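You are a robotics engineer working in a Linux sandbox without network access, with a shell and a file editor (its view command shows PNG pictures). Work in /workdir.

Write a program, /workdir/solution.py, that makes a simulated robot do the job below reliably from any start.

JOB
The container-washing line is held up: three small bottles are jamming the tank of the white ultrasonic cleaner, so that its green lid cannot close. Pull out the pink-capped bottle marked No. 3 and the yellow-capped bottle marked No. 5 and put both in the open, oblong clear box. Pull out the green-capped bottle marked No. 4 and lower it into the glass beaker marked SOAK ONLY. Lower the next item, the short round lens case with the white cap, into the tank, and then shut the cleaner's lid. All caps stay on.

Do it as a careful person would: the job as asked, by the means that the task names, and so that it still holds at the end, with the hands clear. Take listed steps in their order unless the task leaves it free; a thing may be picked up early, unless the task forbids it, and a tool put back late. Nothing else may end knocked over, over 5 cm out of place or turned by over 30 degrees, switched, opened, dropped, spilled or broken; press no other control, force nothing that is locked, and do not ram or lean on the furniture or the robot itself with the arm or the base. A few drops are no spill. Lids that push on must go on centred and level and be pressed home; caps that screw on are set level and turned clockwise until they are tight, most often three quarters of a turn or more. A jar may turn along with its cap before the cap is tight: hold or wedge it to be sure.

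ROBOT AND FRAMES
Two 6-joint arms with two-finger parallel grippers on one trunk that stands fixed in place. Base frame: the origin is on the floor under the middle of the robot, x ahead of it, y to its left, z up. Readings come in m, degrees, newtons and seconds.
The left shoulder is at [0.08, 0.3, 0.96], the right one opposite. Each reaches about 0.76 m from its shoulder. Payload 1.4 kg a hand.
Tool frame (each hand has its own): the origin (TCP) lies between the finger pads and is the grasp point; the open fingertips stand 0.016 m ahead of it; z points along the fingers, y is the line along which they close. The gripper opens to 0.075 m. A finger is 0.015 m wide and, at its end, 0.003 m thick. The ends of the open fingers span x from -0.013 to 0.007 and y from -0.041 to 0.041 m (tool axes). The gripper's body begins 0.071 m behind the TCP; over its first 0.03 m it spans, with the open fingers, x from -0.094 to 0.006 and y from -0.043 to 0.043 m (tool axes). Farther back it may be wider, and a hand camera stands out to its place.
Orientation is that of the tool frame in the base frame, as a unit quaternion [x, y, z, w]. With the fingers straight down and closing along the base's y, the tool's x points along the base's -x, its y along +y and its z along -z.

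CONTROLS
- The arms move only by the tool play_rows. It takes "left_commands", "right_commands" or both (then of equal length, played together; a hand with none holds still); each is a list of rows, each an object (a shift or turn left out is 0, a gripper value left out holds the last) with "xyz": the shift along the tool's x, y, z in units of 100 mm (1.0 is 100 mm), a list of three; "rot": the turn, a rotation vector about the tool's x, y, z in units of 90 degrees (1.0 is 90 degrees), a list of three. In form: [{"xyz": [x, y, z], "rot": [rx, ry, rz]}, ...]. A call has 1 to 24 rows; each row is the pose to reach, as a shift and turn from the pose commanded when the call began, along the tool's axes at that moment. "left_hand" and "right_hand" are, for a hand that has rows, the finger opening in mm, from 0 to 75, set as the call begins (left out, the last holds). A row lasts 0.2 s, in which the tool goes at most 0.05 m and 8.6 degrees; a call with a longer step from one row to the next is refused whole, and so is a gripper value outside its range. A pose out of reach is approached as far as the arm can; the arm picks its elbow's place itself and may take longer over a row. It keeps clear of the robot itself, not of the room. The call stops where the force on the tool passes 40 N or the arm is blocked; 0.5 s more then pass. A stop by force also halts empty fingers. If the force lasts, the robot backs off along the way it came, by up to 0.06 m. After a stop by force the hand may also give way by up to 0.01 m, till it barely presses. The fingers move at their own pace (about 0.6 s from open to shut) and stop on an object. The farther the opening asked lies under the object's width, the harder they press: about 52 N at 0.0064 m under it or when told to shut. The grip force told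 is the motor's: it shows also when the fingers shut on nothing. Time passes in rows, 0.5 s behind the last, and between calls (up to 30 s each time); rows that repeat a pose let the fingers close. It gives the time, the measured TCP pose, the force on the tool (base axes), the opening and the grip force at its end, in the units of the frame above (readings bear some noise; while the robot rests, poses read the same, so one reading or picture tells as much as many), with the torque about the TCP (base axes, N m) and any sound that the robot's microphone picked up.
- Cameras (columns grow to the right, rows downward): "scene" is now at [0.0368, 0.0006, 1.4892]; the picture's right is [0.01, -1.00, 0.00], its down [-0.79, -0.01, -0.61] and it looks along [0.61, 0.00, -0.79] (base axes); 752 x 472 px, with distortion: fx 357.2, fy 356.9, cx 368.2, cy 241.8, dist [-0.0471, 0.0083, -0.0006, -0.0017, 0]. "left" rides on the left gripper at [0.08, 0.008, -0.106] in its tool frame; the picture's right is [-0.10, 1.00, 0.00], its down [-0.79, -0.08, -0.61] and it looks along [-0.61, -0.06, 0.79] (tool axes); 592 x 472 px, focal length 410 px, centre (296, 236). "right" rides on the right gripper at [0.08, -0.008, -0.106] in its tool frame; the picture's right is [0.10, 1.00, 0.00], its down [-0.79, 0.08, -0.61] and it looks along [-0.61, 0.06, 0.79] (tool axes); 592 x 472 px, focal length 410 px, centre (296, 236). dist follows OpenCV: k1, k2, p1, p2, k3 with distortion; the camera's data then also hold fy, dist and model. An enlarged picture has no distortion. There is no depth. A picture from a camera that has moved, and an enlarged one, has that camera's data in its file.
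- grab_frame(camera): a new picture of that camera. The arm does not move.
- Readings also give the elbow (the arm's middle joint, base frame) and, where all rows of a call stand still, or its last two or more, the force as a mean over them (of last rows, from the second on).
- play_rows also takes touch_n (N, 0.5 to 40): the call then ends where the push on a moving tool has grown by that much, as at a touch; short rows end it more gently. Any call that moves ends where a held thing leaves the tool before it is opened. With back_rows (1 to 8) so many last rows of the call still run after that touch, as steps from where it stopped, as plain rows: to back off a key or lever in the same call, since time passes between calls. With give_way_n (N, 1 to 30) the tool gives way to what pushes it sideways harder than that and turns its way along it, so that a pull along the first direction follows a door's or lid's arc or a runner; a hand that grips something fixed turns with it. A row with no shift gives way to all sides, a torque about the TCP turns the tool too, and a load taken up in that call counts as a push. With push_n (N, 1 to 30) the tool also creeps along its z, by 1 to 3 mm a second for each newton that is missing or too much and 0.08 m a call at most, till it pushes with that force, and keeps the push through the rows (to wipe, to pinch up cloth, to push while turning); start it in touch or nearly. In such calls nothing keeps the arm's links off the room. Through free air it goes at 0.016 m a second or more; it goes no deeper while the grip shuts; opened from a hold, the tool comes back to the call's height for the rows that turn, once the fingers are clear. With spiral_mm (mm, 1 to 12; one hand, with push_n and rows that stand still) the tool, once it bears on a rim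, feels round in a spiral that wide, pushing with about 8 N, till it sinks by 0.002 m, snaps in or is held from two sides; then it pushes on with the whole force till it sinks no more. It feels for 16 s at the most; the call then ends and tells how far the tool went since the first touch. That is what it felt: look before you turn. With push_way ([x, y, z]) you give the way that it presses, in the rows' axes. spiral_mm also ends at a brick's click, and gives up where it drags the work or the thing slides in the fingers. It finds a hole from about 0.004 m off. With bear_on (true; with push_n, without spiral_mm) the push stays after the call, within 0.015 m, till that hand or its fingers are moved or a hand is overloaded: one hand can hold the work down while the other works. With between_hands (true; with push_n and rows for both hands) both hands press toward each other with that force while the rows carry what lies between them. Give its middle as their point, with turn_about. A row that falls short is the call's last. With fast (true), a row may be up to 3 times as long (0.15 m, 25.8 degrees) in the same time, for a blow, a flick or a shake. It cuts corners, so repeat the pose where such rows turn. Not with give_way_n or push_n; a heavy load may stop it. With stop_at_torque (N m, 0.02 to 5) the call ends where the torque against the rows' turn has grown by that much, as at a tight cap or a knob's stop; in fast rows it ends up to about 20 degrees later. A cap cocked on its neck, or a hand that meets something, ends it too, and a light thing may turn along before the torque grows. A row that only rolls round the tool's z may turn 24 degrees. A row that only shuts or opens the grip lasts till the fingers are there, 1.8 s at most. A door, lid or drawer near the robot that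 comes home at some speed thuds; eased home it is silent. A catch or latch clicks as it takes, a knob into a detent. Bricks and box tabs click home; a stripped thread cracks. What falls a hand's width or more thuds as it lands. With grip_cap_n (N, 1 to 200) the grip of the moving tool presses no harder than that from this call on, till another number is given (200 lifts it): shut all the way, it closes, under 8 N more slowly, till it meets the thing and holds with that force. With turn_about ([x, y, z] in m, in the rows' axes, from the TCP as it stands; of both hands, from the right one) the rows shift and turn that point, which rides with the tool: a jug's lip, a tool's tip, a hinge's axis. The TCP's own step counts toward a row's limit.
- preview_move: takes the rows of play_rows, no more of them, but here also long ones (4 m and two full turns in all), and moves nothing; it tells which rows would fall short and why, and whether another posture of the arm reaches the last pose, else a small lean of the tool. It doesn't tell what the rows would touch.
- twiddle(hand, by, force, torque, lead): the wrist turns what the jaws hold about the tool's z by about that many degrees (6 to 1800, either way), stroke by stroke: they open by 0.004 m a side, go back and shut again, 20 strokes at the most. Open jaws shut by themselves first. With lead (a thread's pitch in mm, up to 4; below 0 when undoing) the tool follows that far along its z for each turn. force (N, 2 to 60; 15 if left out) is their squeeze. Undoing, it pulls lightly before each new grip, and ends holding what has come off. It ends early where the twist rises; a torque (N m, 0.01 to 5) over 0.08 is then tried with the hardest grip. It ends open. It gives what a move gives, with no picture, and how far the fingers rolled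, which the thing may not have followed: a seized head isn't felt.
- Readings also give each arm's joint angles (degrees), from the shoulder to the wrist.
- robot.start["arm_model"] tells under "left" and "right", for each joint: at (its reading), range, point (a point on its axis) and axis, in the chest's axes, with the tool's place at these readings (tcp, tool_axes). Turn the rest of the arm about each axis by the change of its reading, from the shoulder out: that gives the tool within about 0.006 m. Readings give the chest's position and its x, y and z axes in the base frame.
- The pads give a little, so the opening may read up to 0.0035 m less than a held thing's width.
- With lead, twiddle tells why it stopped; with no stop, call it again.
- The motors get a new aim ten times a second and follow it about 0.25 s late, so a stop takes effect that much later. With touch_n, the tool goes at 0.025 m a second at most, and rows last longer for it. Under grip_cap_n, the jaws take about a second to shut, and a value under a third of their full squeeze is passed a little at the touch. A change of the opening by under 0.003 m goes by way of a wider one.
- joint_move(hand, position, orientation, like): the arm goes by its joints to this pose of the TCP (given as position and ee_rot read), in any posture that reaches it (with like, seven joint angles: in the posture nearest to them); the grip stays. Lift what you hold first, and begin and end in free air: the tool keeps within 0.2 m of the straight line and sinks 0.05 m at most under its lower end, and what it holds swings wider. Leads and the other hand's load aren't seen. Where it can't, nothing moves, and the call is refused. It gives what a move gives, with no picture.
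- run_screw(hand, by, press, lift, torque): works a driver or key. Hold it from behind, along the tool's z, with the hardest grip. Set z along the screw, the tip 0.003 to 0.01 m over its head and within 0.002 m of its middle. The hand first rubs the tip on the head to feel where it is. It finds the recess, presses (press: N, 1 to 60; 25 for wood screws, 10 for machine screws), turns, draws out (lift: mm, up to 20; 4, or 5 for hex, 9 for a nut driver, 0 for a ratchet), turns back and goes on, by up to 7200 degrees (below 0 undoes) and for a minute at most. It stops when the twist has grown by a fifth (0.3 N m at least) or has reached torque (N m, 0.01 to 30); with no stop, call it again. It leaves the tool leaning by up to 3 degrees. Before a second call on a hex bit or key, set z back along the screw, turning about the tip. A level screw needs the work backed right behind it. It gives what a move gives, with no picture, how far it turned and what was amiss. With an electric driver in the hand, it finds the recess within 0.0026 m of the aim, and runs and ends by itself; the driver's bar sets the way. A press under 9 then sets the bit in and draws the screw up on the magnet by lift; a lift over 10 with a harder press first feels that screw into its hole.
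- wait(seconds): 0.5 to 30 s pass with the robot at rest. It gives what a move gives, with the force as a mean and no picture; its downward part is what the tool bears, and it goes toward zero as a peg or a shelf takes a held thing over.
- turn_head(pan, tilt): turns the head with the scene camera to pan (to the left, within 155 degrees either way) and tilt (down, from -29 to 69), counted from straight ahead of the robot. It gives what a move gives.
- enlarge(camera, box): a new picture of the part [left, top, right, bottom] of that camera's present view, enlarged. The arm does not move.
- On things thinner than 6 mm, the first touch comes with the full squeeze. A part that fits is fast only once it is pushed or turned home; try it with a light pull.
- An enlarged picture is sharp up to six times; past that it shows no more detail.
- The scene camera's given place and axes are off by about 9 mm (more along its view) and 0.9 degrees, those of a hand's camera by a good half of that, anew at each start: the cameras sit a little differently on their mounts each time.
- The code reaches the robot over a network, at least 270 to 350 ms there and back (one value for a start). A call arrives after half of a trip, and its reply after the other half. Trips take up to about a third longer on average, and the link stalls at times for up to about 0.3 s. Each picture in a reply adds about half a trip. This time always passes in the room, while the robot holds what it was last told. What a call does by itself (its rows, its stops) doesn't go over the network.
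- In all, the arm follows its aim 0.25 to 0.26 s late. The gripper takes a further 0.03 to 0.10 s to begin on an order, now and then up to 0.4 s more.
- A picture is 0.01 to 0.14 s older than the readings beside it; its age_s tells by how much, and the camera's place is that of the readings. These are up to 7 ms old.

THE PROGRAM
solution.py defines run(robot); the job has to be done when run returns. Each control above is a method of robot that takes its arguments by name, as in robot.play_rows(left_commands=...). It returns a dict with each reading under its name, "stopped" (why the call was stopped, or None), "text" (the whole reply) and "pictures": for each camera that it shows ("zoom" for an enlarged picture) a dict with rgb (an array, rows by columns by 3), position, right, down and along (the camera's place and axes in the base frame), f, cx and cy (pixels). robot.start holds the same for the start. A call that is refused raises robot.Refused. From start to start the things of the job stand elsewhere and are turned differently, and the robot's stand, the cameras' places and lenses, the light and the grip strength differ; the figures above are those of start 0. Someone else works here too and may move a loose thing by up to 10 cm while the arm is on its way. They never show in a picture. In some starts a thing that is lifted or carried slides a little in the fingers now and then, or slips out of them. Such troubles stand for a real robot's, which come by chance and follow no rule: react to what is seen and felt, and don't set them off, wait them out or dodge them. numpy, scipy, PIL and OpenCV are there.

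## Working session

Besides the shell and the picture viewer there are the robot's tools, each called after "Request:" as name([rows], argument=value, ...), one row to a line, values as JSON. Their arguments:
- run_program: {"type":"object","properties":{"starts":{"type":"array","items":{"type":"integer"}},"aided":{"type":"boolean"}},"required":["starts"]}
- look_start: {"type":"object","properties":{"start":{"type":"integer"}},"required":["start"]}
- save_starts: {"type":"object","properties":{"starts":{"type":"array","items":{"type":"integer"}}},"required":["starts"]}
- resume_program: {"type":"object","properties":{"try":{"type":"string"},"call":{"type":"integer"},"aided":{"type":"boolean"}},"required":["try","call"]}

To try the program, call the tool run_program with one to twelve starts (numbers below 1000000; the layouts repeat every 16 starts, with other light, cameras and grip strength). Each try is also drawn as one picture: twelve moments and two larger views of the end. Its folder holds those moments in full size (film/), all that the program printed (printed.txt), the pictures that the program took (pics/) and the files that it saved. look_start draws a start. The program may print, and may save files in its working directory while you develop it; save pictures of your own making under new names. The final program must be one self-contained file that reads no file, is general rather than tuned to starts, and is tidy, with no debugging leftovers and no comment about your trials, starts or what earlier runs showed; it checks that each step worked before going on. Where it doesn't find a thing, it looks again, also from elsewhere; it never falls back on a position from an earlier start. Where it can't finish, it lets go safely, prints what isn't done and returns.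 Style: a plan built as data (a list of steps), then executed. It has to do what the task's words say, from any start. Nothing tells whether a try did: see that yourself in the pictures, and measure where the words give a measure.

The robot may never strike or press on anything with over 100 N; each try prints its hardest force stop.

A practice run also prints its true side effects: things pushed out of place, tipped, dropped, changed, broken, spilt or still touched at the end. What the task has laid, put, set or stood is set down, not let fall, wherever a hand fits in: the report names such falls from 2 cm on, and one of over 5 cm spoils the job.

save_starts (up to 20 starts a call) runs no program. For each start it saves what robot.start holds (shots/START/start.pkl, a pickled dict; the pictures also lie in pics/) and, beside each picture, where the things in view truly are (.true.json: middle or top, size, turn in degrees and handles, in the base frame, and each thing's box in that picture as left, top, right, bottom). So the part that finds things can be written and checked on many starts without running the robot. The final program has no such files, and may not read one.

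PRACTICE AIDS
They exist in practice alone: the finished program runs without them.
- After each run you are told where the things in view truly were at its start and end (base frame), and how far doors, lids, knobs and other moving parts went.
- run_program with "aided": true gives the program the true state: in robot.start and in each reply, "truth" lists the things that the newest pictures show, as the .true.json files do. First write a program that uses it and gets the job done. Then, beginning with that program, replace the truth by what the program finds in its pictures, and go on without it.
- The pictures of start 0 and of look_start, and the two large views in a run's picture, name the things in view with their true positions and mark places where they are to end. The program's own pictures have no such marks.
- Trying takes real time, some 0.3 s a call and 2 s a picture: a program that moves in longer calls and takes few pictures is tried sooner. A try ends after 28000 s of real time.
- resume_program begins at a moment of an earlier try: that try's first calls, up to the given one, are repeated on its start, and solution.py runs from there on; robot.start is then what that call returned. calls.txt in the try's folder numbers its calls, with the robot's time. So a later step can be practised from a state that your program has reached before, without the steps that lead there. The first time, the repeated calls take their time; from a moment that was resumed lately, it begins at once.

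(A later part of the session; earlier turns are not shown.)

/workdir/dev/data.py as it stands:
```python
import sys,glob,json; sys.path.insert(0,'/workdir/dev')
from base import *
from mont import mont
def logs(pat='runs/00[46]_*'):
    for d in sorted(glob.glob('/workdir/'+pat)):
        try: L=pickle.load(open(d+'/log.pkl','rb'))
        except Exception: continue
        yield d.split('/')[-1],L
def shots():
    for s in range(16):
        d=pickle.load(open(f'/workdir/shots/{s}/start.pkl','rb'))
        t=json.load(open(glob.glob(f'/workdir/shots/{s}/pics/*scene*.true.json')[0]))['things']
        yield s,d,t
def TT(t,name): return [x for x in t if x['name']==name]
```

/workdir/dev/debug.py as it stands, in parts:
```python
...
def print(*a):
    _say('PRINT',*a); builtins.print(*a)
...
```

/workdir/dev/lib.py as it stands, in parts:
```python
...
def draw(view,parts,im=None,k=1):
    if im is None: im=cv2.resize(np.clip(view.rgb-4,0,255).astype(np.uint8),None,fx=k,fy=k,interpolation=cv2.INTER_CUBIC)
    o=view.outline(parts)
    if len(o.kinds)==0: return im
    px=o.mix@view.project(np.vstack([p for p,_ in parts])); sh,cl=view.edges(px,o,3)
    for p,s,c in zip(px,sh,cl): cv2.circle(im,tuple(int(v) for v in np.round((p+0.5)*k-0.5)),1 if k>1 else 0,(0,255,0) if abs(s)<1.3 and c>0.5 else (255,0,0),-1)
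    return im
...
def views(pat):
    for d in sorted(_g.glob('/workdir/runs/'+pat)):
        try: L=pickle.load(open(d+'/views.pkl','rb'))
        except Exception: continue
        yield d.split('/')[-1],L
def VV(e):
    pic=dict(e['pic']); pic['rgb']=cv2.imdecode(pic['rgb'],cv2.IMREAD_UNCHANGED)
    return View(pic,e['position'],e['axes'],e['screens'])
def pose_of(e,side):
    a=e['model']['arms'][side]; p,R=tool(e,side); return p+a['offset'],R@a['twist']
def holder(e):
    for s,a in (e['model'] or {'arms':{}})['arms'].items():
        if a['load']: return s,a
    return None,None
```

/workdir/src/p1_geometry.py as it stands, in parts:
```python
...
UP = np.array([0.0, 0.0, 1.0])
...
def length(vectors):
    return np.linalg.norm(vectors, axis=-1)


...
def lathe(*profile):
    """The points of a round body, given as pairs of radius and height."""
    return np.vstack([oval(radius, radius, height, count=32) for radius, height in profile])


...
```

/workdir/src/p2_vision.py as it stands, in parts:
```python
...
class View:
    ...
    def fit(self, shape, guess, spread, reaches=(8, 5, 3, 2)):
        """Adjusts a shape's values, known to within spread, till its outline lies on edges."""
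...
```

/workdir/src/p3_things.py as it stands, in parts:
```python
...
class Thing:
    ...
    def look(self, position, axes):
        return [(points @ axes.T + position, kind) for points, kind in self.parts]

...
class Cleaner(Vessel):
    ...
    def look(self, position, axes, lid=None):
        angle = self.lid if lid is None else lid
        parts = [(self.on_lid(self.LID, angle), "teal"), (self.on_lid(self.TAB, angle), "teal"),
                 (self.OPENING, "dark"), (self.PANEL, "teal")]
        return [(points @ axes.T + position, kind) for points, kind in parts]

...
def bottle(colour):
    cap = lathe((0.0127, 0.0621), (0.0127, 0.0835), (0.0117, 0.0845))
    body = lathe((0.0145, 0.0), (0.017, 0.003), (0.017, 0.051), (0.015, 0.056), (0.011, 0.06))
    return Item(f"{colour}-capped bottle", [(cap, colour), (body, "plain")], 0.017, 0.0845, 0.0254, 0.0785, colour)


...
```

Request:
run_program(starts=[113,114,115,116,117,118,119,120,121,122])

```text
start 113: the program ran to its end; ended at 315 s after 144 calls; force stops 0; side effects: none; picture: runs/010_start113/film.png
truly, at the start (base frame, m): travel bottle middle [0.6, 0.088, 0.902], turned -90.0 degrees; travel box middle [0.536, 0.298, 0.83], turned -66.0 degrees; travel bottle middle [0.6, 0.04, 0.902], turned -90.0 degrees; travel bottle middle [0.6, -0.008, 0.902], turned -90.0 degrees; soaking beaker middle [0.564, -0.152, 0.847], turned 93.0 degrees; ultrasonic cleaner middle [0.602, 0.04, 0.859], turned -90.0 degrees; ultrasonic cleaner lid middle [0.667, 0.04, 0.99], turned to 88.0 degrees (shut 0.0, open 105.0); dial middle [0.47, -0.33, 0.848], turned to 0.0 degrees (shut 0.0, open 355.0); kitchen timer middle [0.47, -0.33, 0.817], turned -90.0 degrees; ultrasonic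 cleaner time key middle [0.532, 0.084, 0.853], slid to -0.0 (shut 0.0, open 0.002); sponge middle [0.47, 0.54, 0.816]; lens case cap middle [0.44, -0.04, 0.833], turned -90.0 degrees; travel bottle cap middle [0.6, 0.088, 0.935], turned -90.0 degrees; kitchen roll middle [0.7, -0.33, 0.915], turned -90.0 degrees; spray bottle trigger middle [0.663, 0.42, 1.025], turned to -0.0 degrees (shut 0.0, open 20.0); ultrasonic cleaner start key middle [0.532, -0.004, 0.853], slid to -0.0 (shut 0.0, open 0.002)
truly, at the end (base frame, m): travel bottle middle [0.546, 0.266, 0.844], turned -27.0 degrees; travel box middle [0.536, 0.298, 0.83], turned -67.0 degrees; travel bottle middle [0.521, 0.318, 0.844], turned -7.0 degrees; travel bottle middle [0.564, -0.151, 0.844], turned -122.0 degrees; soaking beaker middle [0.563, -0.154, 0.847], turned 94.0 degrees; ultrasonic cleaner middle [0.602, 0.04, 0.859], turned -90.0 degrees; ultrasonic cleaner lid middle [0.6, 0.04, 0.924], turned to -0.0 degrees (shut 0.0, open 105.0); dial middle [0.47, -0.33, 0.848], turned to 0.0 degrees (shut 0.0, open 355.0); kitchen timer middle [0.47, -0.33, 0.817], turned -90.0 degrees; sponge middle [0.47, 0.54, 0.816]; travel bottle cap middle [0.521, 0.318, 0.877], turned -7.0 degrees; travel bottle cap middle [0.546, 0.266, 0.877], turned -27.0 degrees; spray bottle trigger middle [0.663, 0.42, 1.025], turned to -0.0 degrees (shut 0.0, open 20.0); travel bottle cap middle [0.564, -0.151, 0.877], turned -122.0 degrees; kitchen scale tare button middle [0.329, 0.79, 0.769], slid to -0.0 (shut 0.0, open 0.002); spray bottle middle [0.7, 0.42, 0.935], turned 0.0 degrees
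truly, parts that move: ultrasonic cleaner lid turns from 0 (shut) to 105 (open) degrees: 88 at the start, -0 to 88 on the way, -0 at the end; dial turns from 0 (shut) to 355 (open) degrees: 0 at the start, 0 to 0 on the way, 0 at the end; ultrasonic cleaner time key slides from 0 (shut) to 2 (open) mm: -0 at the start, -0 to -0 on the way, -0 at the end; spray bottle trigger turns from 0 (shut) to 20 (open) degrees: -0 at the start, -0 to -0 on the way, -0 at the end; ultrasonic cleaner start key slides from 0 (shut) to 2 (open) mm: -0 at the start, -0 to -0 on the way, -0 at the end; kitchen scale tare button slides from 0 (shut) to 2 (open) mm: -0 at the start, -0 to -0 on the way, -0 at the end; top sideboard drawer slides from 0 (shut) to 308 (open) mm: 0 at the start, 0 to 0 on the way, 0 at the end
The job is done.

start 114: the program ran to its end; ended at 306 s after 143 calls; force stops 0; side effects: none; picture: runs/010_start114/film.png
truly, at the start (base frame, m): travel bottle middle [0.65, -0.012, 0.902], turned -90.0 degrees; travel box middle [0.506, 0.2, 0.83], turned -109.0 degrees; travel bottle middle [0.65, -0.06, 0.902], turned -90.0 degrees; travel bottle middle [0.65, -0.108, 0.902], turned -90.0 degrees; soaking beaker middle [0.521, -0.248, 0.847], turned 44.0 degrees; lens case middle [0.49, -0.14, 0.818], turned -90.0 degrees; ultrasonic cleaner middle [0.652, -0.06, 0.859], turned -90.0 degrees; ultrasonic cleaner lid middle [0.717, -0.06, 0.99], turned to 88.0 degrees (shut 0.0, open 105.0); dial middle [0.52, -0.43, 0.848], turned to 0.0 degrees (shut 0.0, open 355.0); lens case cap middle [0.49, -0.14, 0.833], turned -90.0 degrees; kitchen timer middle [0.52, -0.43, 0.817], turned -90.0 degrees; sponge middle [0.52,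 0.44, 0.816]; ultrasonic cleaner start key middle [0.582, -0.104, 0.853], slid to -0.0 (shut 0.0, open 0.002); travel bottle cap middle [0.65, -0.108, 0.935], turned -90.0 degrees; ultrasonic cleaner time key middle [0.582, -0.016, 0.853], slid to -0.0 (shut 0.0, open 0.002); spray bottle trigger middle [0.713, 0.32, 1.025], turned to -0.0 degrees (shut 0.0, open 20.0)
truly, at the end (base frame, m): travel bottle middle [0.516, 0.231, 0.844], turned -39.0 degrees; travel box middle [0.506, 0.2, 0.83], turned -109.0 degrees; travel bottle middle [0.495, 0.172, 0.844], turned -43.0 degrees; travel bottle middle [0.533, -0.244, 0.844], turned -132.0 degrees; soaking beaker middle [0.526, -0.245, 0.847], turned 45.0 degrees; ultrasonic cleaner middle [0.652, -0.06, 0.859], turned -90.0 degrees; ultrasonic cleaner lid middle [0.65, -0.06, 0.924], turned to -0.0 degrees (shut 0.0, open 105.0); dial middle [0.52, -0.43, 0.848], turned to 0.0 degrees (shut 0.0, open 355.0); kitchen timer middle [0.52, -0.43, 0.817], turned -90.0 degrees; sponge middle [0.52, 0.44, 0.816]; travel bottle cap middle [0.516, 0.231, 0.877], turned -39.0 degrees; travel bottle cap middle [0.533, -0.244, 0.877], turned -132.0 degrees; travel bottle cap middle [0.495, 0.172, 0.877], turned -43.0 degrees
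truly, parts that move: ultrasonic cleaner lid turns from 0 (shut) to 105 (open) degrees: 88 at the start, -0 to 88 on the way, -0 at the end; dial turns from 0 (shut) to 355 (open) degrees: 0 at the start, 0 to 0 on the way, 0 at the end; ultrasonic cleaner start key slides from 0 (shut) to 2 (open) mm: -0 at the start, -0 to -0 on the way, -0 at the end; ultrasonic cleaner time key slides from 0 (shut) to 2 (open) mm: -0 at the start, -0 to -0 on the way, -0 at the end; spray bottle trigger turns from 0 (shut) to 20 (open) degrees: -0 at the start, -0 to -0 on the way, -0 at the end; top sideboard drawer slides from 0 (shut) to 308 (open) mm: 0 at the start, 0 to 0 on the way, 0 at the end
The job is done.

start 115: the program ran to its end; ended at 330 s after 154 calls; force stops 0; side effects: none; picture: runs/010_start115/film.png
truly, at the start (base frame, m): travel bottle middle [0.65, 0.088, 0.902], turned -90.0 degrees; travel box middle [0.556, 0.274, 0.83], turned 14.0 degrees; travel bottle middle [0.65, 0.04, 0.902], turned -90.0 degrees; travel bottle middle [0.65, -0.008, 0.902], turned -90.0 degrees; soaking beaker middle [0.495, -0.147, 0.847], turned 76.0 degrees; ultrasonic cleaner middle [0.652, 0.04, 0.859], turned -90.0 degrees; ultrasonic cleaner lid middle [0.717, 0.04, 0.99], turned to 88.0 degrees (shut 0.0, open 105.0); dial middle [0.52, -0.33, 0.848], turned to 0.0 degrees (shut 0.0, open 355.0); kitchen timer middle [0.52, -0.33, 0.817], turned -90.0 degrees; sponge middle [0.52, 0.54, 0.816]; lens case cap middle [0.49, -0.04, 0.833], turned -90.0 degrees; ultrasonic cleaner time key middle [0.582, 0.084, 0.853], slid to -0.0 (shut 0.0, open 0.002); travel bottle cap middle [0.65, 0.088, 0.935], turned -90.0 degrees; ultrasonic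 cleaner start key middle [0.582, -0.004, 0.853], slid to -0.0 (shut 0.0, open 0.002); kitchen roll middle [0.75, -0.33, 0.915], turned -90.0 degrees; top sideboard drawer middle [0.561, 0.11, 0.631], slid to 0.0 (shut 0.0, open 0.308)
truly, at the end (base frame, m): travel bottle middle [0.574, 0.277, 0.844], turned -8.0 degrees; travel box middle [0.556, 0.274, 0.83], turned 14.0 degrees; travel bottle middle [0.519, 0.259, 0.844], turned -26.0 degrees; travel bottle middle [0.51, -0.138, 0.844], turned -116.0 degrees; soaking beaker middle [0.503, -0.143, 0.847], turned 78.0 degrees; ultrasonic cleaner middle [0.652, 0.04, 0.859], turned -90.0 degrees; ultrasonic cleaner lid middle [0.65, 0.04, 0.924], turned to -0.0 degrees (shut 0.0, open 105.0); dial middle [0.52, -0.33, 0.848], turned to 0.0 degrees (shut 0.0, open 355.0); travel bottle cap middle [0.519, 0.259, 0.877], turned -26.0 degrees; kitchen timer middle [0.52, -0.33, 0.817], turned -90.0 degrees; sponge middle [0.52, 0.54, 0.816]; travel bottle cap middle [0.574, 0.277, 0.877], turned -8.0 degrees; travel bottle cap middle [0.51, -0.138, 0.877], turned -116.0 degrees; spray bottle trigger middle [0.713, 0.42, 1.025], turned to -0.0 degrees (shut 0.0, open 20.0)
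truly, parts that move: ultrasonic cleaner lid turns from 0 (shut) to 105 (open) degrees: 88 at the start, -0 to 88.1 on the way, -0 at the end; dial turns from 0 (shut) to 355 (open) degrees: 0 at the start, 0 to 0 on the way, 0 at the end; ultrasonic cleaner time key slides from 0 (shut) to 2 (open) mm: -0 at the start, -0 to -0 on the way, -0 at the end; ultrasonic cleaner start key slides from 0 (shut) to 2 (open) mm: -0 at the start, -0 to -0 on the way, -0 at the end; top sideboard drawer slides from 0 (shut) to 308 (open) mm: 0 at the start, 0 to 0 on the way, 0 at the end; spray bottle trigger turns from 0 (shut) to 20 (open) degrees: -0 at the start, -0 to -0 on the way, -0 at the end
The job is done.

start 116: the program ran to its end; ended at 338 s after 150 calls; force stops 0; side effects: none; picture: runs/010_start116/film.png
truly, at the start (base frame, m): travel bottle middle [0.6, 0.038, 0.902], turned -90.0 degrees; travel box middle [0.502, 0.19, 0.83], turned 160.0 degrees; travel bottle middle [0.6, -0.01, 0.902], turned -90.0 degrees; travel bottle middle [0.6, -0.058, 0.902], turned -90.0 degrees; soaking beaker middle [0.539, -0.266, 0.847], turned -150.0 degrees; lens case middle [0.44, -0.09, 0.818], turned -90.0 degrees; ultrasonic cleaner middle [0.602, -0.01, 0.859], turned -90.0 degrees; ultrasonic cleaner lid middle [0.667, -0.01, 0.99], turned to 88.0 degrees (shut 0.0, open 105.0); dial middle [0.47, -0.38, 0.848], turned to 0.0 degrees (shut 0.0, open 355.0); kitchen timer middle [0.47, -0.38, 0.817], turned -90.0 degrees; sponge middle [0.47, 0.49, 0.816]; lens case cap middle [0.44, -0.09, 0.833], turned -90.0 degrees; ultrasonic cleaner start key middle [0.532, -0.054, 0.853], slid to -0.0 (shut 0.0, open 0.002); ultrasonic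 cleaner time key middle [0.532, 0.034, 0.853], slid to -0.0 (shut 0.0, open 0.002); spray bottle trigger middle [0.663, 0.37, 1.025], turned to -0.0 degrees (shut 0.0, open 20.0); kitchen roll middle [0.7, -0.38, 0.915], turned -90.0 degrees
truly, at the end (base frame, m): travel bottle middle [0.528, 0.178, 0.844], turned -44.0 degrees; travel box middle [0.502, 0.19, 0.83], turned 160.0 degrees; travel bottle middle [0.472, 0.198, 0.844], turned -40.0 degrees; soaking beaker middle [0.539, -0.266, 0.847], turned -150.0 degrees; ultrasonic cleaner middle [0.6, -0.01, 0.859], turned -89.0 degrees; ultrasonic cleaner lid middle [0.598, -0.01, 0.924], turned to -0.0 degrees (shut 0.0, open 105.0); dial middle [0.47, -0.38, 0.848], turned to 0.0 degrees (shut 0.0, open 355.0); sponge middle [0.47, 0.49, 0.816]; kitchen timer middle [0.47, -0.38, 0.817], turned -90.0 degrees; travel bottle cap middle [0.472, 0.198, 0.877], turned -40.0 degrees; travel bottle cap middle [0.539, -0.265, 0.877], turned -101.0 degrees; travel bottle cap middle [0.528, 0.178, 0.877], turned -44.0 degrees; spray bottle trigger middle [0.663, 0.37, 1.025], turned to -0.0 degrees (shut 0.0, open 20.0); large water bottle middle [0.7, 0.5, 0.956], turned -90.0 degrees; spray bottle middle [0.7, 0.37, 0.935], turned 0.0 degrees; lid middle [0.7, 0.5, 1.11], turned -90.0 degrees
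truly, parts that move: ultrasonic cleaner lid turns from 0 (shut) to 105 (open) degrees: 88 at the start, -0 to 88 on the way, -0 at the end; dial turns from 0 (shut) to 355 (open) degrees: 0 at the start, 0 to 0 on the way, 0 at the end; ultrasonic cleaner start key slides from 0 (shut) to 2 (open) mm: -0 at the start, -0 to -0 on the way, -0 at the end; ultrasonic cleaner time key slides from 0 (shut) to 2 (open) mm: -0 at the start, -0 to -0 on the way, -0 at the end; spray bottle trigger turns from 0 (shut) to 20 (open) degrees: -0 at the start, -0 to -0 on the way, -0 at the end; top sideboard drawer slides from 0 (shut) to 308 (open) mm: 0 at the start, 0 to 0 on the way, 0 at the end
The job is done.

start 117: the program ran to its end; ended at 305 s after 134 calls; force stops 0; side effects: none; picture: runs/010_start117/film.png
truly, at the start (base frame, m): travel bottle middle [0.65, -0.012, 0.902], turned -90.0 degrees; travel box middle [0.559, 0.214, 0.83], turned -16.0 degrees; travel bottle middle [0.65, -0.06, 0.902], turned -90.0 degrees; travel bottle middle [0.65, -0.108, 0.902], turned -90.0 degrees; soaking beaker middle [0.495, -0.259, 0.847], turned 80.0 degrees; lens case middle [0.49, -0.14, 0.818], turned -90.0 degrees; ultrasonic cleaner middle [0.652, -0.06, 0.859], turned -90.0 degrees; ultrasonic cleaner lid middle [0.717, -0.06, 0.99], turned to 88.0 degrees (shut 0.0, open 105.0); dial middle [0.52, -0.43, 0.848], turned to 0.0 degrees (shut 0.0, open 355.0); kitchen timer middle [0.52, -0.43, 0.817], turned -90.0 degrees; lens case cap middle [0.49, -0.14, 0.833], turned -90.0 degrees; sponge middle [0.52, 0.44, 0.816]; ultrasonic cleaner start key middle [0.582, -0.104, 0.853], slid to -0.0 (shut 0.0, open 0.002); travel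 bottle cap middle [0.65, -0.108, 0.935], turned -90.0 degrees; ultrasonic cleaner time key middle [0.582, -0.016, 0.853], slid to -0.0 (shut 0.0, open 0.002); spray bottle trigger middle [0.713, 0.32, 1.025], turned to -0.0 degrees (shut 0.0, open 20.0)
truly, at the end (base frame, m): travel bottle middle [0.59, 0.201, 0.844], turned -40.0 degrees; travel box middle [0.559, 0.214, 0.83], turned -15.0 degrees; travel bottle middle [0.544, 0.211, 0.844], turned -36.0 degrees; travel bottle middle [0.494, -0.257, 0.844], turned -124.0 degrees; soaking beaker middle [0.493, -0.258, 0.847], turned 77.0 degrees; ultrasonic cleaner middle [0.652, -0.06, 0.859], turned -90.0 degrees; ultrasonic cleaner lid middle [0.65, -0.06, 0.924], turned to -0.0 degrees (shut 0.0, open 105.0); dial middle [0.52, -0.43, 0.848], turned to 0.0 degrees (shut 0.0, open 355.0); travel bottle cap middle [0.494, -0.257, 0.877], turned -124.0 degrees; kitchen timer middle [0.52, -0.43, 0.817], turned -90.0 degrees; sponge middle [0.52, 0.44, 0.816]; travel bottle cap middle [0.544, 0.211, 0.877], turned -36.0 degrees; travel bottle cap middle [0.59, 0.201, 0.877], turned -40.0 degrees
truly, parts that move: ultrasonic cleaner lid turns from 0 (shut) to 105 (open) degrees: 88 at the start, -0 to 88 on the way, -0 at the end; dial turns from 0 (shut) to 355 (open) degrees: 0 at the start, 0 to 0 on the way, 0 at the end; ultrasonic cleaner start key slides from 0 (shut) to 2 (open) mm: -0 at the start, -0 to -0 on the way, -0 at the end; ultrasonic cleaner time key slides from 0 (shut) to 2 (open) mm: -0 at the start, -0 to -0 on the way, -0 at the end; spray bottle trigger turns from 0 (shut) to 20 (open) degrees: -0 at the start, -0 to -0 on the way, -0 at the end; top sideboard drawer slides from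 0 (shut) to 308 (open) mm: 0 at the start, 0 to 0 on the way, 0 at the end
The job is done.

start 118: the program ran to its end; ended at 312 s after 142 calls; force stops 0; side effects: none; picture: runs/010_start118/film.png
truly, at the start (base frame, m): travel bottle middle [0.65, 0.038, 0.902], turned -90.0 degrees; travel box middle [0.578, 0.32, 0.83], turned 56.0 degrees; travel bottle middle [0.65, -0.01, 0.902], turned -90.0 degrees; travel bottle middle [0.65, -0.058, 0.902], turned -90.0 degrees; soaking beaker middle [0.57, -0.218, 0.847], turned -41.0 degrees; ultrasonic cleaner middle [0.652, -0.01, 0.859], turned -90.0 degrees; ultrasonic cleaner lid middle [0.717, -0.01, 0.99], turned to 88.0 degrees (shut 0.0, open 105.0); dial middle [0.52, -0.38, 0.848], turned to 0.0 degrees (shut 0.0, open 355.0); kitchen timer middle [0.52, -0.38, 0.817], turned -90.0 degrees; sponge middle [0.52, 0.49, 0.816]; lens case cap middle [0.49, -0.09, 0.833], turned -90.0 degrees; ultrasonic cleaner start key middle [0.582, -0.054, 0.853], slid to -0.0 (shut 0.0, open 0.002); ultrasonic cleaner time key middle [0.582, 0.034, 0.853], slid to -0.0 (shut 0.0, open 0.002); spray bottle trigger middle [0.713, 0.37, 1.025], turned to -0.0 degrees (shut 0.0, open 20.0); travel bottle cap middle [0.65, -0.058, 0.935], turned -90.0 degrees; spray bottle middle [0.75, 0.37, 0.935], turned 0.0 degrees
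truly, at the end (base frame, m): travel bottle middle [0.592, 0.343, 0.844], turned -26.0 degrees; travel box middle [0.578, 0.32, 0.83], turned 56.0 degrees; travel bottle middle [0.559, 0.29, 0.844], turned -31.0 degrees; travel bottle middle [0.575, -0.218, 0.844], turned -139.0 degrees; soaking beaker middle [0.57, -0.219, 0.847], turned -42.0 degrees; ultrasonic cleaner middle [0.652, -0.01, 0.859], turned -90.0 degrees; ultrasonic cleaner lid middle [0.65, -0.01, 0.924], turned to -0.0 degrees (shut 0.0, open 105.0); dial middle [0.52, -0.38, 0.848], turned to 0.0 degrees (shut 0.0, open 355.0); kitchen timer middle [0.52, -0.38, 0.817], turned -90.0 degrees; sponge middle [0.52, 0.49, 0.816]; travel bottle cap middle [0.559, 0.29, 0.877], turned -31.0 degrees; travel bottle cap middle [0.592, 0.343, 0.877], turned -26.0 degrees; travel bottle cap middle [0.575, -0.218, 0.877], turned -139.0 degrees; spray bottle trigger middle [0.713, 0.37, 1.025], turned to -0.0 degrees (shut 0.0, open 20.0)
truly, parts that move: ultrasonic cleaner lid turns from 0 (shut) to 105 (open) degrees: 88 at the start, -0 to 88 on the way, -0 at the end; dial turns from 0 (shut) to 355 (open) degrees: 0 at the start, 0 to 0 on the way, 0 at the end; ultrasonic cleaner start key slides from 0 (shut) to 2 (open) mm: -0 at the start, -0 to -0 on the way, -0 at the end; ultrasonic cleaner time key slides from 0 (shut) to 2 (open) mm: -0 at the start, -0 to -0 on the way, -0 at the end; spray bottle trigger turns from 0 (shut) to 20 (open) degrees: -0 at the start, -0 to -0 on the way, -0 at the end; top sideboard drawer slides from 0 (shut) to 308 (open) mm: 0 at the start, 0 to 0 on the way, 0 at the end
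The job is done.

start 119: the program ran to its end; ended at 323 s after 148 calls; force stops 0; side effects: none; picture: runs/010_start119/film.png
truly, at the start (base frame, m): travel bottle middle [0.6, 0.038, 0.902], turned -90.0 degrees; travel box middle [0.573, 0.305, 0.83], turned -89.0 degrees; travel bottle middle [0.6, -0.01, 0.902], turned -90.0 degrees; travel bottle middle [0.6, -0.058, 0.902], turned -90.0 degrees; soaking beaker middle [0.419, -0.245, 0.847], turned -178.0 degrees; lens case middle [0.44, -0.09, 0.818], turned -90.0 degrees; ultrasonic cleaner middle [0.602, -0.01, 0.859], turned -90.0 degrees; ultrasonic cleaner lid middle [0.667, -0.01, 0.99], turned to 88.0 degrees (shut 0.0, open 105.0); dial middle [0.47, -0.38, 0.848], turned to 0.0 degrees (shut 0.0, open 355.0); kitchen timer middle [0.47, -0.38, 0.817], turned -90.0 degrees; sponge middle [0.47, 0.49, 0.816]; lens case cap middle [0.44, -0.09, 0.833], turned -90.0 degrees; ultrasonic cleaner time key middle [0.532, 0.034, 0.853], slid to -0.0 (shut 0.0, open 0.002); spray bottle trigger middle [0.663, 0.37, 1.025], turned to -0.0 degrees (shut 0.0, open 20.0); spray bottle middle [0.7, 0.37, 0.935], turned 0.0 degrees; travel bottle cap middle [0.6, 0.038, 0.935], turned -90.0 degrees
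truly, at the end (base frame, m): travel bottle middle [0.557, 0.332, 0.844], turned -16.0 degrees; travel box middle [0.572, 0.305, 0.83], turned -89.0 degrees; travel bottle middle [0.564, 0.272, 0.844], turned -8.0 degrees; travel bottle middle [0.417, -0.245, 0.844], turned -94.0 degrees; soaking beaker middle [0.419, -0.245, 0.847], turned -176.0 degrees; ultrasonic cleaner middle [0.601, -0.01, 0.859], turned -89.0 degrees; ultrasonic cleaner lid middle [0.599, -0.01, 0.924], turned to -0.0 degrees (shut 0.0, open 105.0); dial middle [0.47, -0.38, 0.848], turned to 0.0 degrees (shut 0.0, open 355.0); travel bottle cap middle [0.417, -0.245, 0.877], turned -94.0 degrees; kitchen timer middle [0.47, -0.38, 0.817], turned -90.0 degrees; sponge middle [0.47, 0.49, 0.816]; travel bottle cap middle [0.557, 0.332, 0.877], turned -16.0 degrees; travel bottle cap middle [0.564, 0.272, 0.877], turned -8.0 degrees; spray bottle trigger middle [0.663, 0.37, 1.025], turned to -0.0 degrees (shut 0.0, open 20.0); kitchen scale tare button middle [0.329, 0.74, 0.769], slid to -0.0 (shut 0.0, open 0.002); kitchen roll middle [0.7, -0.38, 0.915], turned -90.0 degrees
truly, parts that move: ultrasonic cleaner lid turns from 0 (shut) to 105 (open) degrees: 88 at the start, -0 to 88 on the way, -0 at the end; dial turns from 0 (shut) to 355 (open) degrees: 0 at the start, 0 to 0 on the way, 0 at the end; ultrasonic cleaner time key slides from 0 (shut) to 2 (open) mm: -0 at the start, -0 to -0 on the way, -0 at the end; spray bottle trigger turns from 0 (shut) to 20 (open) degrees: -0 at the start, -0 to -0 on the way, -0 at the end; ultrasonic cleaner start key slides from 0 (shut) to 2 (open) mm: -0 at the start, -0 to -0 on the way, -0 at the end; kitchen scale tare button slides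 from 0 (shut) to 2 (open) mm: -0 at the start, -0 to -0 on the way, -0 at the end; top sideboard drawer slides from 0 (shut) to 308 (open) mm: 0 at the start, 0 to 0 on the way, 0 at the end
The job is done.

start 120: the program ran to its end; ended at 317 s after 148 calls; force stops 0; side effects: none; picture: runs/010_start120/film.png
truly, at the start (base frame, m): travel bottle middle [0.65, -0.012, 0.902], turned -90.0 degrees; travel box middle [0.548, 0.231, 0.83], turned -94.0 degrees; travel bottle middle [0.65, -0.06, 0.902], turned -90.0 degrees; travel bottle middle [0.65, -0.108, 0.902], turned -90.0 degrees; soaking beaker middle [0.629, -0.258, 0.847], turned 101.0 degrees; lens case middle [0.49, -0.14, 0.818], turned -90.0 degrees; ultrasonic cleaner middle [0.652, -0.06, 0.859], turned -90.0 degrees; ultrasonic cleaner lid middle [0.717, -0.06, 0.99], turned to 88.0 degrees (shut 0.0, open 105.0); dial middle [0.52, -0.43, 0.848], turned to 0.0 degrees (shut 0.0, open 355.0); kitchen timer middle [0.52, -0.43, 0.817], turned -90.0 degrees; lens case cap middle [0.49, -0.14, 0.833], turned -90.0 degrees; sponge middle [0.52, 0.44, 0.816]; ultrasonic cleaner start key middle [0.582, -0.104, 0.853], slid to -0.0 (shut 0.0, open 0.002); travel bottle cap middle [0.65, -0.108, 0.935], turned -90.0 degrees; ultrasonic cleaner time key middle [0.582, -0.016, 0.853], slid to -0.0 (shut 0.0, open 0.002); spray bottle trigger middle [0.713, 0.32, 1.025], turned to -0.0 degrees (shut 0.0, open 20.0)
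truly, at the end (base frame, m): travel bottle middle [0.539, 0.196, 0.844], turned -29.0 degrees; travel box middle [0.548, 0.231, 0.83], turned -94.0 degrees; travel bottle middle [0.536, 0.261, 0.844], turned -43.0 degrees; travel bottle middle [0.634, -0.252, 0.844], turned -127.0 degrees; soaking beaker middle [0.626, -0.256, 0.847], turned 98.0 degrees; ultrasonic cleaner middle [0.651, -0.06, 0.859], turned -90.0 degrees; ultrasonic cleaner lid middle [0.649, -0.06, 0.924], turned to -0.0 degrees (shut 0.0, open 105.0); dial middle [0.52, -0.43, 0.848], turned to 0.0 degrees (shut 0.0, open 355.0); sponge middle [0.52, 0.44, 0.816]; kitchen timer middle [0.52, -0.43, 0.817], turned -90.0 degrees; travel bottle cap middle [0.536, 0.261, 0.877], turned -43.0 degrees; travel bottle cap middle [0.539, 0.196, 0.877], turned -29.0 degrees; travel bottle cap middle [0.634, -0.252, 0.877], turned -127.0 degrees; kitchen scale middle [0.465, 0.745, 0.759], turned -90.0 degrees
truly, parts that move: ultrasonic cleaner lid turns from 0 (shut) to 105 (open) degrees: 88 at the start, -0 to 88 on the way, -0 at the end; dial turns from 0 (shut) to 355 (open) degrees: 0 at the start, 0 to 0 on the way, 0 at the end; ultrasonic cleaner start key slides from 0 (shut) to 2 (open) mm: -0 at the start, -0 to -0 on the way, -0 at the end; ultrasonic cleaner time key slides from 0 (shut) to 2 (open) mm: -0 at the start, -0 to -0 on the way, -0 at the end; spray bottle trigger turns from 0 (shut) to 20 (open) degrees: -0 at the start, -0 to -0 on the way, -0 at the end; top sideboard drawer slides from 0 (shut) to 308 (open) mm: 0 at the start, 0 to 0 on the way, 0 at the end
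The job is done.

start 121: the program ran to its end; ended at 328 s after 150 calls; force stops 0; side effects: none; picture: runs/010_start121/film.png
truly, at the start (base frame, m): travel bottle middle [0.65, 0.038, 0.902], turned -90.0 degrees; travel box middle [0.573, 0.221, 0.83], turned 134.0 degrees; travel bottle middle [0.65, -0.01, 0.902], turned -90.0 degrees; travel bottle middle [0.65, -0.058, 0.902], turned -90.0 degrees; soaking beaker middle [0.597, -0.255, 0.847], turned -172.0 degrees; lens case middle [0.49, -0.09, 0.818], turned -90.0 degrees; ultrasonic cleaner middle [0.652, -0.01, 0.859], turned -90.0 degrees; ultrasonic cleaner lid middle [0.717, -0.01, 0.99], turned to 88.0 degrees (shut 0.0, open 105.0); dial middle [0.52, -0.38, 0.848], turned to 0.0 degrees (shut 0.0, open 355.0); kitchen timer middle [0.52, -0.38, 0.817], turned -90.0 degrees; lens case cap middle [0.49, -0.09, 0.833], turned -90.0 degrees; sponge middle [0.52, 0.49, 0.816]; ultrasonic cleaner start key middle [0.582, -0.054, 0.853], slid to -0.0 (shut 0.0, open 0.002); ultrasonic cleaner time key middle [0.582, 0.034, 0.853], slid to -0.0 (shut 0.0, open 0.002); travel bottle cap middle [0.65, -0.058, 0.935], turned -90.0 degrees; spray bottle trigger middle [0.713, 0.37, 1.025], turned to -0.0 degrees (shut 0.0, open 20.0)
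truly, at the end (base frame, m): travel bottle middle [0.589, 0.181, 0.844], turned 1.0 degrees; travel box middle [0.573, 0.221, 0.83], turned 134.0 degrees; travel bottle middle [0.553, 0.225, 0.844], turned -38.0 degrees; soaking beaker middle [0.595, -0.253, 0.847], turned -174.0 degrees; ultrasonic cleaner middle [0.651, -0.01, 0.859], turned -89.0 degrees; ultrasonic cleaner lid middle [0.65, -0.01, 0.924], turned to -0.0 degrees (shut 0.0, open 105.0); dial middle [0.52, -0.38, 0.848], turned to 0.0 degrees (shut 0.0, open 355.0); sponge middle [0.52, 0.49, 0.816]; kitchen timer middle [0.52, -0.38, 0.817], turned -90.0 degrees; travel bottle cap middle [0.553, 0.225, 0.877], turned -38.0 degrees; travel bottle cap middle [0.596, -0.251, 0.877], turned -117.0 degrees; travel bottle cap middle [0.589, 0.181, 0.877], turned 1.0 degrees; spray bottle trigger middle [0.713, 0.37, 1.025], turned to -0.0 degrees (shut 0.0, open 20.0)
truly, parts that move: ultrasonic cleaner lid turns from 0 (shut) to 105 (open) degrees: 88 at the start, -0 to 88 on the way, -0 at the end; dial turns from 0 (shut) to 355 (open) degrees: 0 at the start, 0 to 0 on the way, 0 at the end; ultrasonic cleaner start key slides from 0 (shut) to 2 (open) mm: -0 at the start, -0 to -0 on the way, -0 at the end; ultrasonic cleaner time key slides from 0 (shut) to 2 (open) mm: -0 at the start, -0 to -0 on the way, -0 at the end; spray bottle trigger turns from 0 (shut) to 20 (open) degrees: -0 at the start, -0 to -0 on the way, -0 at the end; top sideboard drawer slides from 0 (shut) to 308 (open) mm: 0 at the start, 0 to 0 on the way, 0 at the end
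The job is done.

start 122: the program ran to its end; ended at 312 s after 142 calls; force stops 0; side effects: none; picture: runs/010_start122/film.png
truly, at the start (base frame, m): travel bottle middle [0.65, 0.038, 0.902], turned -90.0 degrees; travel box middle [0.646, 0.198, 0.83], turned 4.0 degrees; travel bottle middle [0.65, -0.01, 0.902], turned -90.0 degrees; travel bottle middle [0.65, -0.058, 0.902], turned -90.0 degrees; soaking beaker middle [0.474, -0.256, 0.847], turned 56.0 degrees; lens case middle [0.49, -0.09, 0.818], turned -90.0 degrees; ultrasonic cleaner middle [0.652, -0.01, 0.859], turned -90.0 degrees; ultrasonic cleaner lid middle [0.717, -0.01, 0.99], turned to 88.0 degrees (shut 0.0, open 105.0); dial middle [0.52, -0.38, 0.848], turned to 0.0 degrees (shut 0.0, open 355.0); kitchen timer middle [0.52, -0.38, 0.817], turned -90.0 degrees; sponge middle [0.52, 0.49, 0.816]; lens case cap middle [0.49, -0.09, 0.833], turned -90.0 degrees; ultrasonic cleaner start key middle [0.582, -0.054, 0.853], slid to -0.0 (shut 0.0, open 0.002); ultrasonic cleaner time key middle [0.582, 0.034, 0.853], slid to -0.0 (shut 0.0, open 0.002); spray bottle trigger middle [0.713, 0.37, 1.025], turned to -0.0 degrees (shut 0.0, open 20.0); travel bottle cap middle [0.65, -0.058, 0.935], turned -90.0 degrees
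truly, at the end (base frame, m): travel bottle middle [0.656, 0.195, 0.844], turned -31.0 degrees; travel box middle [0.646, 0.198, 0.83], turned 4.0 degrees; travel bottle middle [0.602, 0.193, 0.844], turned -31.0 degrees; travel bottle middle [0.481, -0.255, 0.844], turned -140.0 degrees; soaking beaker middle [0.479, -0.258, 0.847], turned 56.0 degrees; ultrasonic cleaner middle [0.652, -0.01, 0.859], turned -90.0 degrees; ultrasonic cleaner lid middle [0.65, -0.01, 0.924], turned to -0.0 degrees (shut 0.0, open 105.0); travel bottle cap middle [0.481, -0.255, 0.877], turned -140.0 degrees; dial middle [0.52, -0.38, 0.848], turned to 0.0 degrees (shut 0.0, open 355.0); kitchen timer middle [0.52, -0.38, 0.817], turned -90.0 degrees; sponge middle [0.52, 0.49, 0.816]; travel bottle cap middle [0.602, 0.193, 0.877], turned -31.0 degrees
truly, parts that move: ultrasonic cleaner lid turns from 0 (shut) to 105 (open) degrees: 88 at the start, -0 to 88 on the way, -0 at the end; dial turns from 0 (shut) to 355 (open) degrees: 0 at the start, 0 to 0 on the way, 0 at the end; ultrasonic cleaner start key slides from 0 (shut) to 2 (open) mm: -0 at the start, -0 to -0 on the way, -0 at the end; ultrasonic cleaner time key slides from 0 (shut) to 2 (open) mm: -0 at the start, -0 to -0 on the way, -0 at the end; spray bottle trigger turns from 0 (shut) to 20 (open) degrees: -0 at the start, -0 to -0 on the way, -0 at the end; top sideboard drawer slides from 0 (shut) to 308 (open) mm: 0 at the start, 0 to 0 on the way, 0 at the end
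The job is done.
```

```bash
cd /workdir; cat > dev/summ.py <<'E'
import re,sys,glob,numpy as np,collections
Q=collections.defaultdict(list)
def arr(s): return np.array([float(x) for x in s.strip('[]').split()])
for d in sorted(sum((glob.glob('runs/'+a) for a in sys.argv[1:]),[])):
    last={}; ev=[]; h=[]
    try: lines=open(d+'/trace.txt').read().split('\n')
    except Exception: continue
    for l in lines:
        t=l[:6].strip()
        m=re.search(r'find (.*?) (True|False) v(\d+) q([\d.,]*) (\[.*?\])?',l)
        if m:
            n=m.group(1)
            if m.group(2)=='False': ev.append(f'{t} NOTFOUND {n} v{m.group(3)}'); continue
            p=arr(m.group(5)); Q['find '+n.split('-')[-1]].append((max(map(float,(m.group(4) or '0').split(','))),d[-3:],m.group(3)))
            if n in last and 0.009<np.linalg.norm(p-last[n]) and abs(p[2]-last[n][2])<0.002: ev.append(f'{t} MOVED {n} {np.round(1000*(p-last[n]))[:2]}')
            last[n]=p
        m=re.search(r'hold v(\d+) q([\d.,]*) grip (\[.*?\]) axis (\[.*?\])',l)
        if m:
            g=np.append(arr(m.group(3)),arr(m.group(4)))
            if h and float(t)-h[0]<40 and (np.abs(g[:3]-h[1][:3]).max()>3.5 or np.abs(g[3:]-h[1][3:]).max()>4): ev.append(f'{t} SLID v{m.group(1)} {np.round(g-h[1])}')
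            h=[float(t),g]
        m=re.search(r'correct \w+ v(\d+) q([\d.,]*)',l)
        if m: Q['correct'].append((float(m.group(2).split(',')[-1]),d[-3:],m.group(1)))
        if 'release' in l or ('go' in l and 'w 0.03' in l and h and float(t)-h[0]>45): h=[]
        if re.search('PRINT|STOP|Traceback',l) and 'job is done' not in l: ev.append(l.strip()[:150])
        if 'SOUND' in l: ev.append(t+l.split('heard:')[-1])
    print(d[5:],'; '.join(ev))
for k,v in Q.items(): print(k,len(v),'med %.2f'%np.median([x[0] for x in v]),sorted(v)[:4])
E
python3 dev/summ.py '009*' '010*'
```

```text
009_start105 132.1 SLID v31 [-4. -0.  3. -3. -1.]
009_start106 61.0 SLID v19 [-3. -2.  1. -5. -1.]; 299.3 thud
009_start107 70.2 SLID v17 [ 0. -1. -0. -8. -1.]; 137.3 SLID v29 [-4. -1.  3. -6. -1.]; 315.9 thud
009_start108 124.1 SLID v31 [-5. -0.  4. -2. -1.]; 235.9 SLID v55 [ 1. -0. -5. -7.  0.]; 301.4 thud
009_start109 57.5 SLID v17 [ 2.  0. -3. -5. -0.]; 121.9 SLID v29 [-5. -1.  2. -4. -0.]; 181.2 SLID v41 [-3.  1.  4.  2.  1.]; 235.5 SLID v53 [ 2. -1. -5. -9. -1.]; 310.4 thud
009_start110 56.8 SLID v19 [-0.  1.  0. -6.  0.]; 186.4 SLID v43 [-2.  0.  4. -2. -1.]; 319.1 thud
009_start111 134.9 SLID v31 [-4. -2.  0. -2.  0.]; 348.8 thud
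009_start112 190.2 SLID v43 [-4.  1.  7.  5.  0.]; 309.1 thud
010_start113 
010_start114 294.5 thud
010_start115 60.8 SLID v17 [-6. -1.  2. -4. -1.]; 128.6 SLID v25 [-4.  0.  4. -1.  1.]
010_start116 136.2 SLID v26 [-4. -2.  2.  0. -1.]; 326.8 thud
010_start117 
010_start118 300.8 thud
010_start119 64.6 SLID v19 [-2. -2. -3. -5. -1.]; 311.5 thud
010_start120 129.1 SLID v25 [-3. -0.  4. -5. -1.]; 305.8 thud
010_start121 72.0 SLID v19 [-3.  1.  1. -6. -1.]; 131.7 SLID v27 [-2. -1.  0. -8. -1.]; 314.4 thud
010_start122 127.5 SLID v27 [-2. -1. -0. -8. -1.]
find clear box 93 med 0.80 [(0.54, '109', '16'), (0.55, '120', '16'), (0.58, '120', '24'), (0.59, '109', '28')]
find beaker 54 med 0.69 [(0.54, '118', '34'), (0.54, '120', '32'), (0.58, '114', '32'), (0.58, '116', '33')]
find capped bottle 162 med 0.90 [(0.78, '114', '35'), (0.81, '106', '48'), (0.81, '111', '14'), (0.81, '111', '9')]
find lens case 54 med 0.71 [(0.65, '111', '60'), (0.65, '118', '45'), (0.68, '107', '50'), (0.68, '109', '58')]
correct 226 med 0.78 [(0.33, '114', '34'), (0.35, '113', '34'), (0.35, '118', '36'), (0.35, '122', '38')]
find cleaner 72 med 0.79 [(0.72, '116', '49'), (0.73, '112', '65'), (0.73, '113', '48'), (0.74, '119', '50')]
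```

```bash
cd /workdir; cat > /tmp/a.py <<'E'
import sys; sys.path.insert(0,'dev')
from lib import *
ims=[]
for run,i in (('121',27),('121',19),('122',27),('115',17)):
    d,L=next(views('010_start'+run)); e=L[i]; v=VV(e); s,a=holder(e); it=bottle(a['load'].split('-')[0])
    tp,T=pose_of(e,s); hold=a['hold']
    im=draw(v,it.look(tp+T@hold[0],T@hold[1]),k=2)
    ims.append(np.clip(im[:600,370:820]*1.3,0,255).astype(np.uint8))
cv2.imwrite('/tmp/m.png',np.hstack(ims)[...,::-1])
E
python3 /tmp/a.py
```

```text
(no output)
```

View /tmp/m.png

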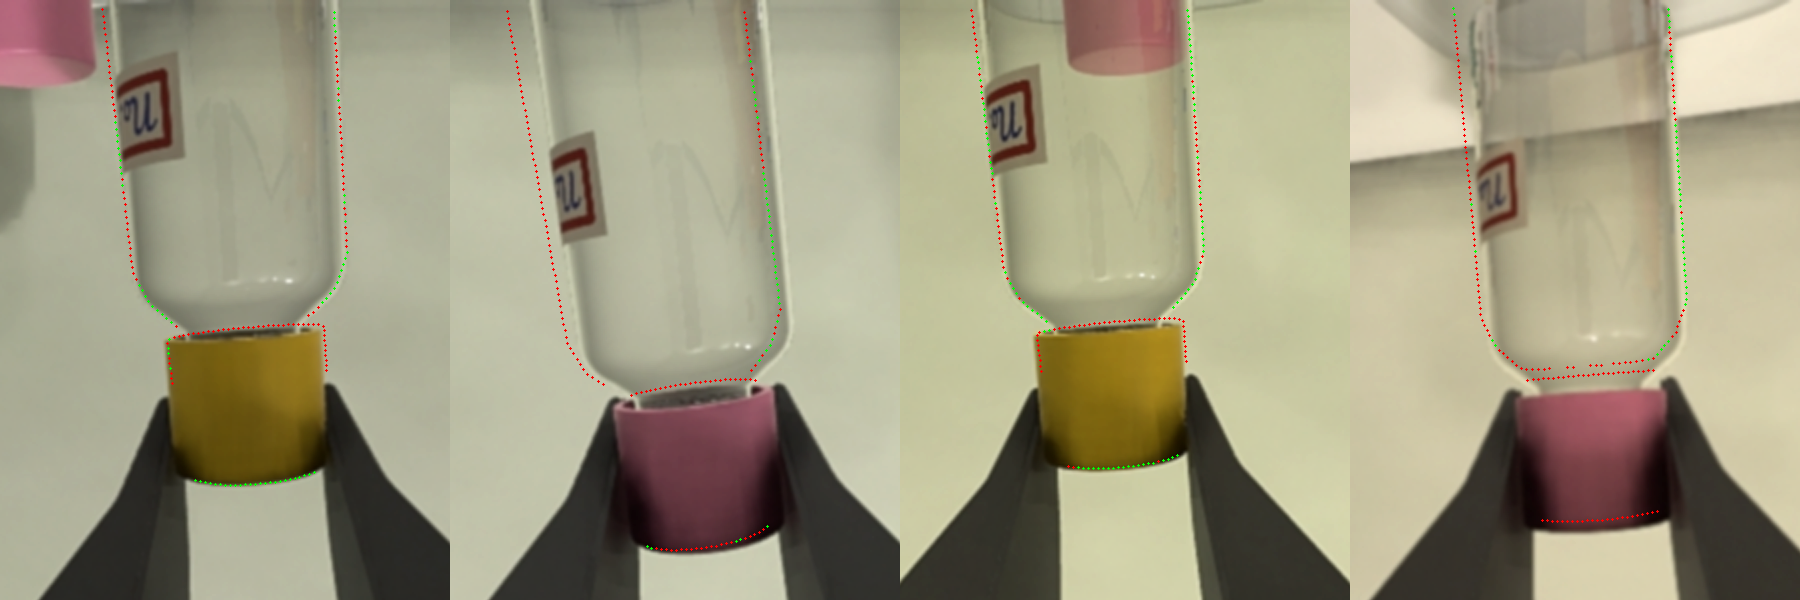

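```bash
cd /workdir; python3 - <<'E'
import re,glob,numpy as np
for d in sorted(glob.glob('runs/0[01][890]*')):
    try: t=open(d+'/trace.txt').read()
    except Exception: continue
    g=lambda k:np.array([float(x) for x in re.search(k+r' True v\d+ q[\d.,]* \[(.*?)\]',t).group(1).split()])
    c=g('calibrate'); print(d[5:],*[np.round(1000*(g(k)-c))[:2].astype(int) for k in('find lens case','pink-capped bottle','yellow-capped bottle','green-capped bottle')])
E
ls runs | tr '\n' ' '
```

```text
008_start104 [-160  -80] [ 1 48] [1 0] [  0 -48]
009_start105 [-160  -79] [ 1 48] [1 0] [  1 -48]
009_start106 [-159  -81] [ 1 48] [1 0] [  1 -48]
009_start107 [-159  -81] [ 0 48] [0 0] [  1 -48]
009_start108 [-161  -76] [ 2 48] [1 0] [  0 -48]
009_start109 [-160  -79] [ 1 48] [1 0] [  0 -48]
009_start110 [-161  -77] [ 1 48] [0 0] [  0 -48]
009_start111 [-159  -81] [ 1 48] [1 0] [  1 -48]
009_start112 [-160  -81] [ 0 48] [1 0] [  1 -48]
010_start113 [-161  -78] [ 1 48] [0 0] [  0 -48]
010_start114 [-160  -80] [ 0 48] [0 0] [  0 -48]
010_start115 [-159  -81] [ 0 48] [1 0] [  1 -48]
010_start116 [-160  -80] [ 0 48] [0 0] [  0 -48]
010_start117 [-160  -79] [ 1 48] [0 0] [  0 -48]
010_start118 [-160  -78] [ 1 48] [1 0] [  0 -48]
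010_start119 [-159  -82] [ 0 48] [1 0] [  2 -48]
010_start120 [-159  -80] [ 0 48] [0 0] [  1 -48]
010_start121 [-160  -80] [ 0 48] [0 0] [  0 -48]
010_start122 [-161  -78] [ 1 48] [0 0] [  0 -48]
002_start0 003_start0 004_start0 004_start2 005_start2 005_start21 006_start1 006_start3 006_start4 006_start5 006_start6 006_start7 007_start100 007_start101 007_start102 007_start103 007_start96 007_start97 007_start98 007_start99 008_start104 009_start105 009_start106 009_start107 009_start108 009_start109 009_start110 009_start111 009_start112 010_start113 010_start114 010_start115 010_start116 010_start117 010_start118 010_start119 010_start120 010_start121 010_start122 
```

```bash
cd /workdir; cat > /tmp/a.py <<'E'
import sys; sys.path.insert(0,'dev')
from lib import *
s,d,t=next(shots()); m=d['arm_model']['left']
print(np.array(m['range']).tolist(), m['at']); print(np.array(m['point'])); print(np.array(m['axis']).round(2).tolist(), m['tcp'])
# cap shape from pre-grasp and held hand views, and from scene views
for tag in ('sight_item','check_hold','find_item'):
  R=[]
  for d,L in views('0[01][09]*'):
    for i,e in enumerate(L):
        if not e['tag'].startswith(tag): continue
        v=None
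        if tag=='check_hold':
            s,a=holder(e)
            if 'bottle' not in a['load'] or not L[i-1]['tag'].startswith('is_still'): continue
            tp,T=pose_of(e,s); cands=[(a['load'].split('-')[0],tp+T@a['hold'][0],T@a['hold'][1])]
        else:
            cands=[(k,p,ax) for k,(p,ax,_) in e['model']['things'].items() if k in('pink','yellow','green') and p is not None and p[2]>.85]
            if tag=='sight_item':
                if not cands: continue
                s=min(('left','right'),key=lambda s:length(pose_of(e,s)[0]-e['position'])); cands=[min(cands,key=lambda c:length(c[1]+.08*UP-pose_of(e,s)[0]))]
                if length(cands[0][1]+.08*UP-pose_of(e,s)[0])>.06: continue
            elif i>13: continue
        v=VV(e)
        for k,p,ax in cands[:1]:
            def shape(x): return [(lathe((.0127+x[3],.0621+x[4]),(.0127+x[3],.0835),(.0117+x[3],.0845))@ax.T+p+x[:3]@v.axes.T,k)]
            f=v.fit(shape,np.zeros(5),[.003,.003,1e-5,.001,.003],(10,6,3,2))
            if f.quality>.75: R.append(np.append(f.values[3:]*1000,f.quality))
  R=np.array(R); print(tag,len(R),np.median(R,0),R.std(0))
E
python3 /tmp/a.py
```

```text
[[-148.0, 173.0], [-88.0, 118.0], [0.0, 0.0], [2.0, 175.0], [-88.0, 88.0], [2.0, 178.0], [-118.0, 118.0]] [0.33, 26.73, 0.0, 93.18, 60.16, 90.36, -0.23]
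[[ 0.06    0.3    -0.0409]
 [ 0.08    0.2999  0.    ]
 [ 0.08    0.2999  0.    ]
 [ 0.1987  0.2992  0.2358]
 [ 0.441   0.2978  0.1656]
 [ 0.4804  0.2976  0.0916]
 [ 0.4409  0.298   0.0563]]
[[0.0, 0.0, -1.0], [0.01, 1.0, 0.0], [0.0, 0.0, 0.0], [0.01, 1.0, 0.0], [0.01, 1.0, 0.0], [1.0, -0.01, -0.0], [0.0, -0.01, 1.0]] [0.3967, 0.2993, -0.0746]
sight_item 51 [0.0516 0.0064 0.9077] [0.1162 0.2714 0.0234]
check_hold 53 [-0.0421  1.0644  0.8846] [0.1386 1.2608 0.0466]
find_item 62 [ 0.0018 -0.0214  0.8816] [0.0445 0.1293 0.0257]
```

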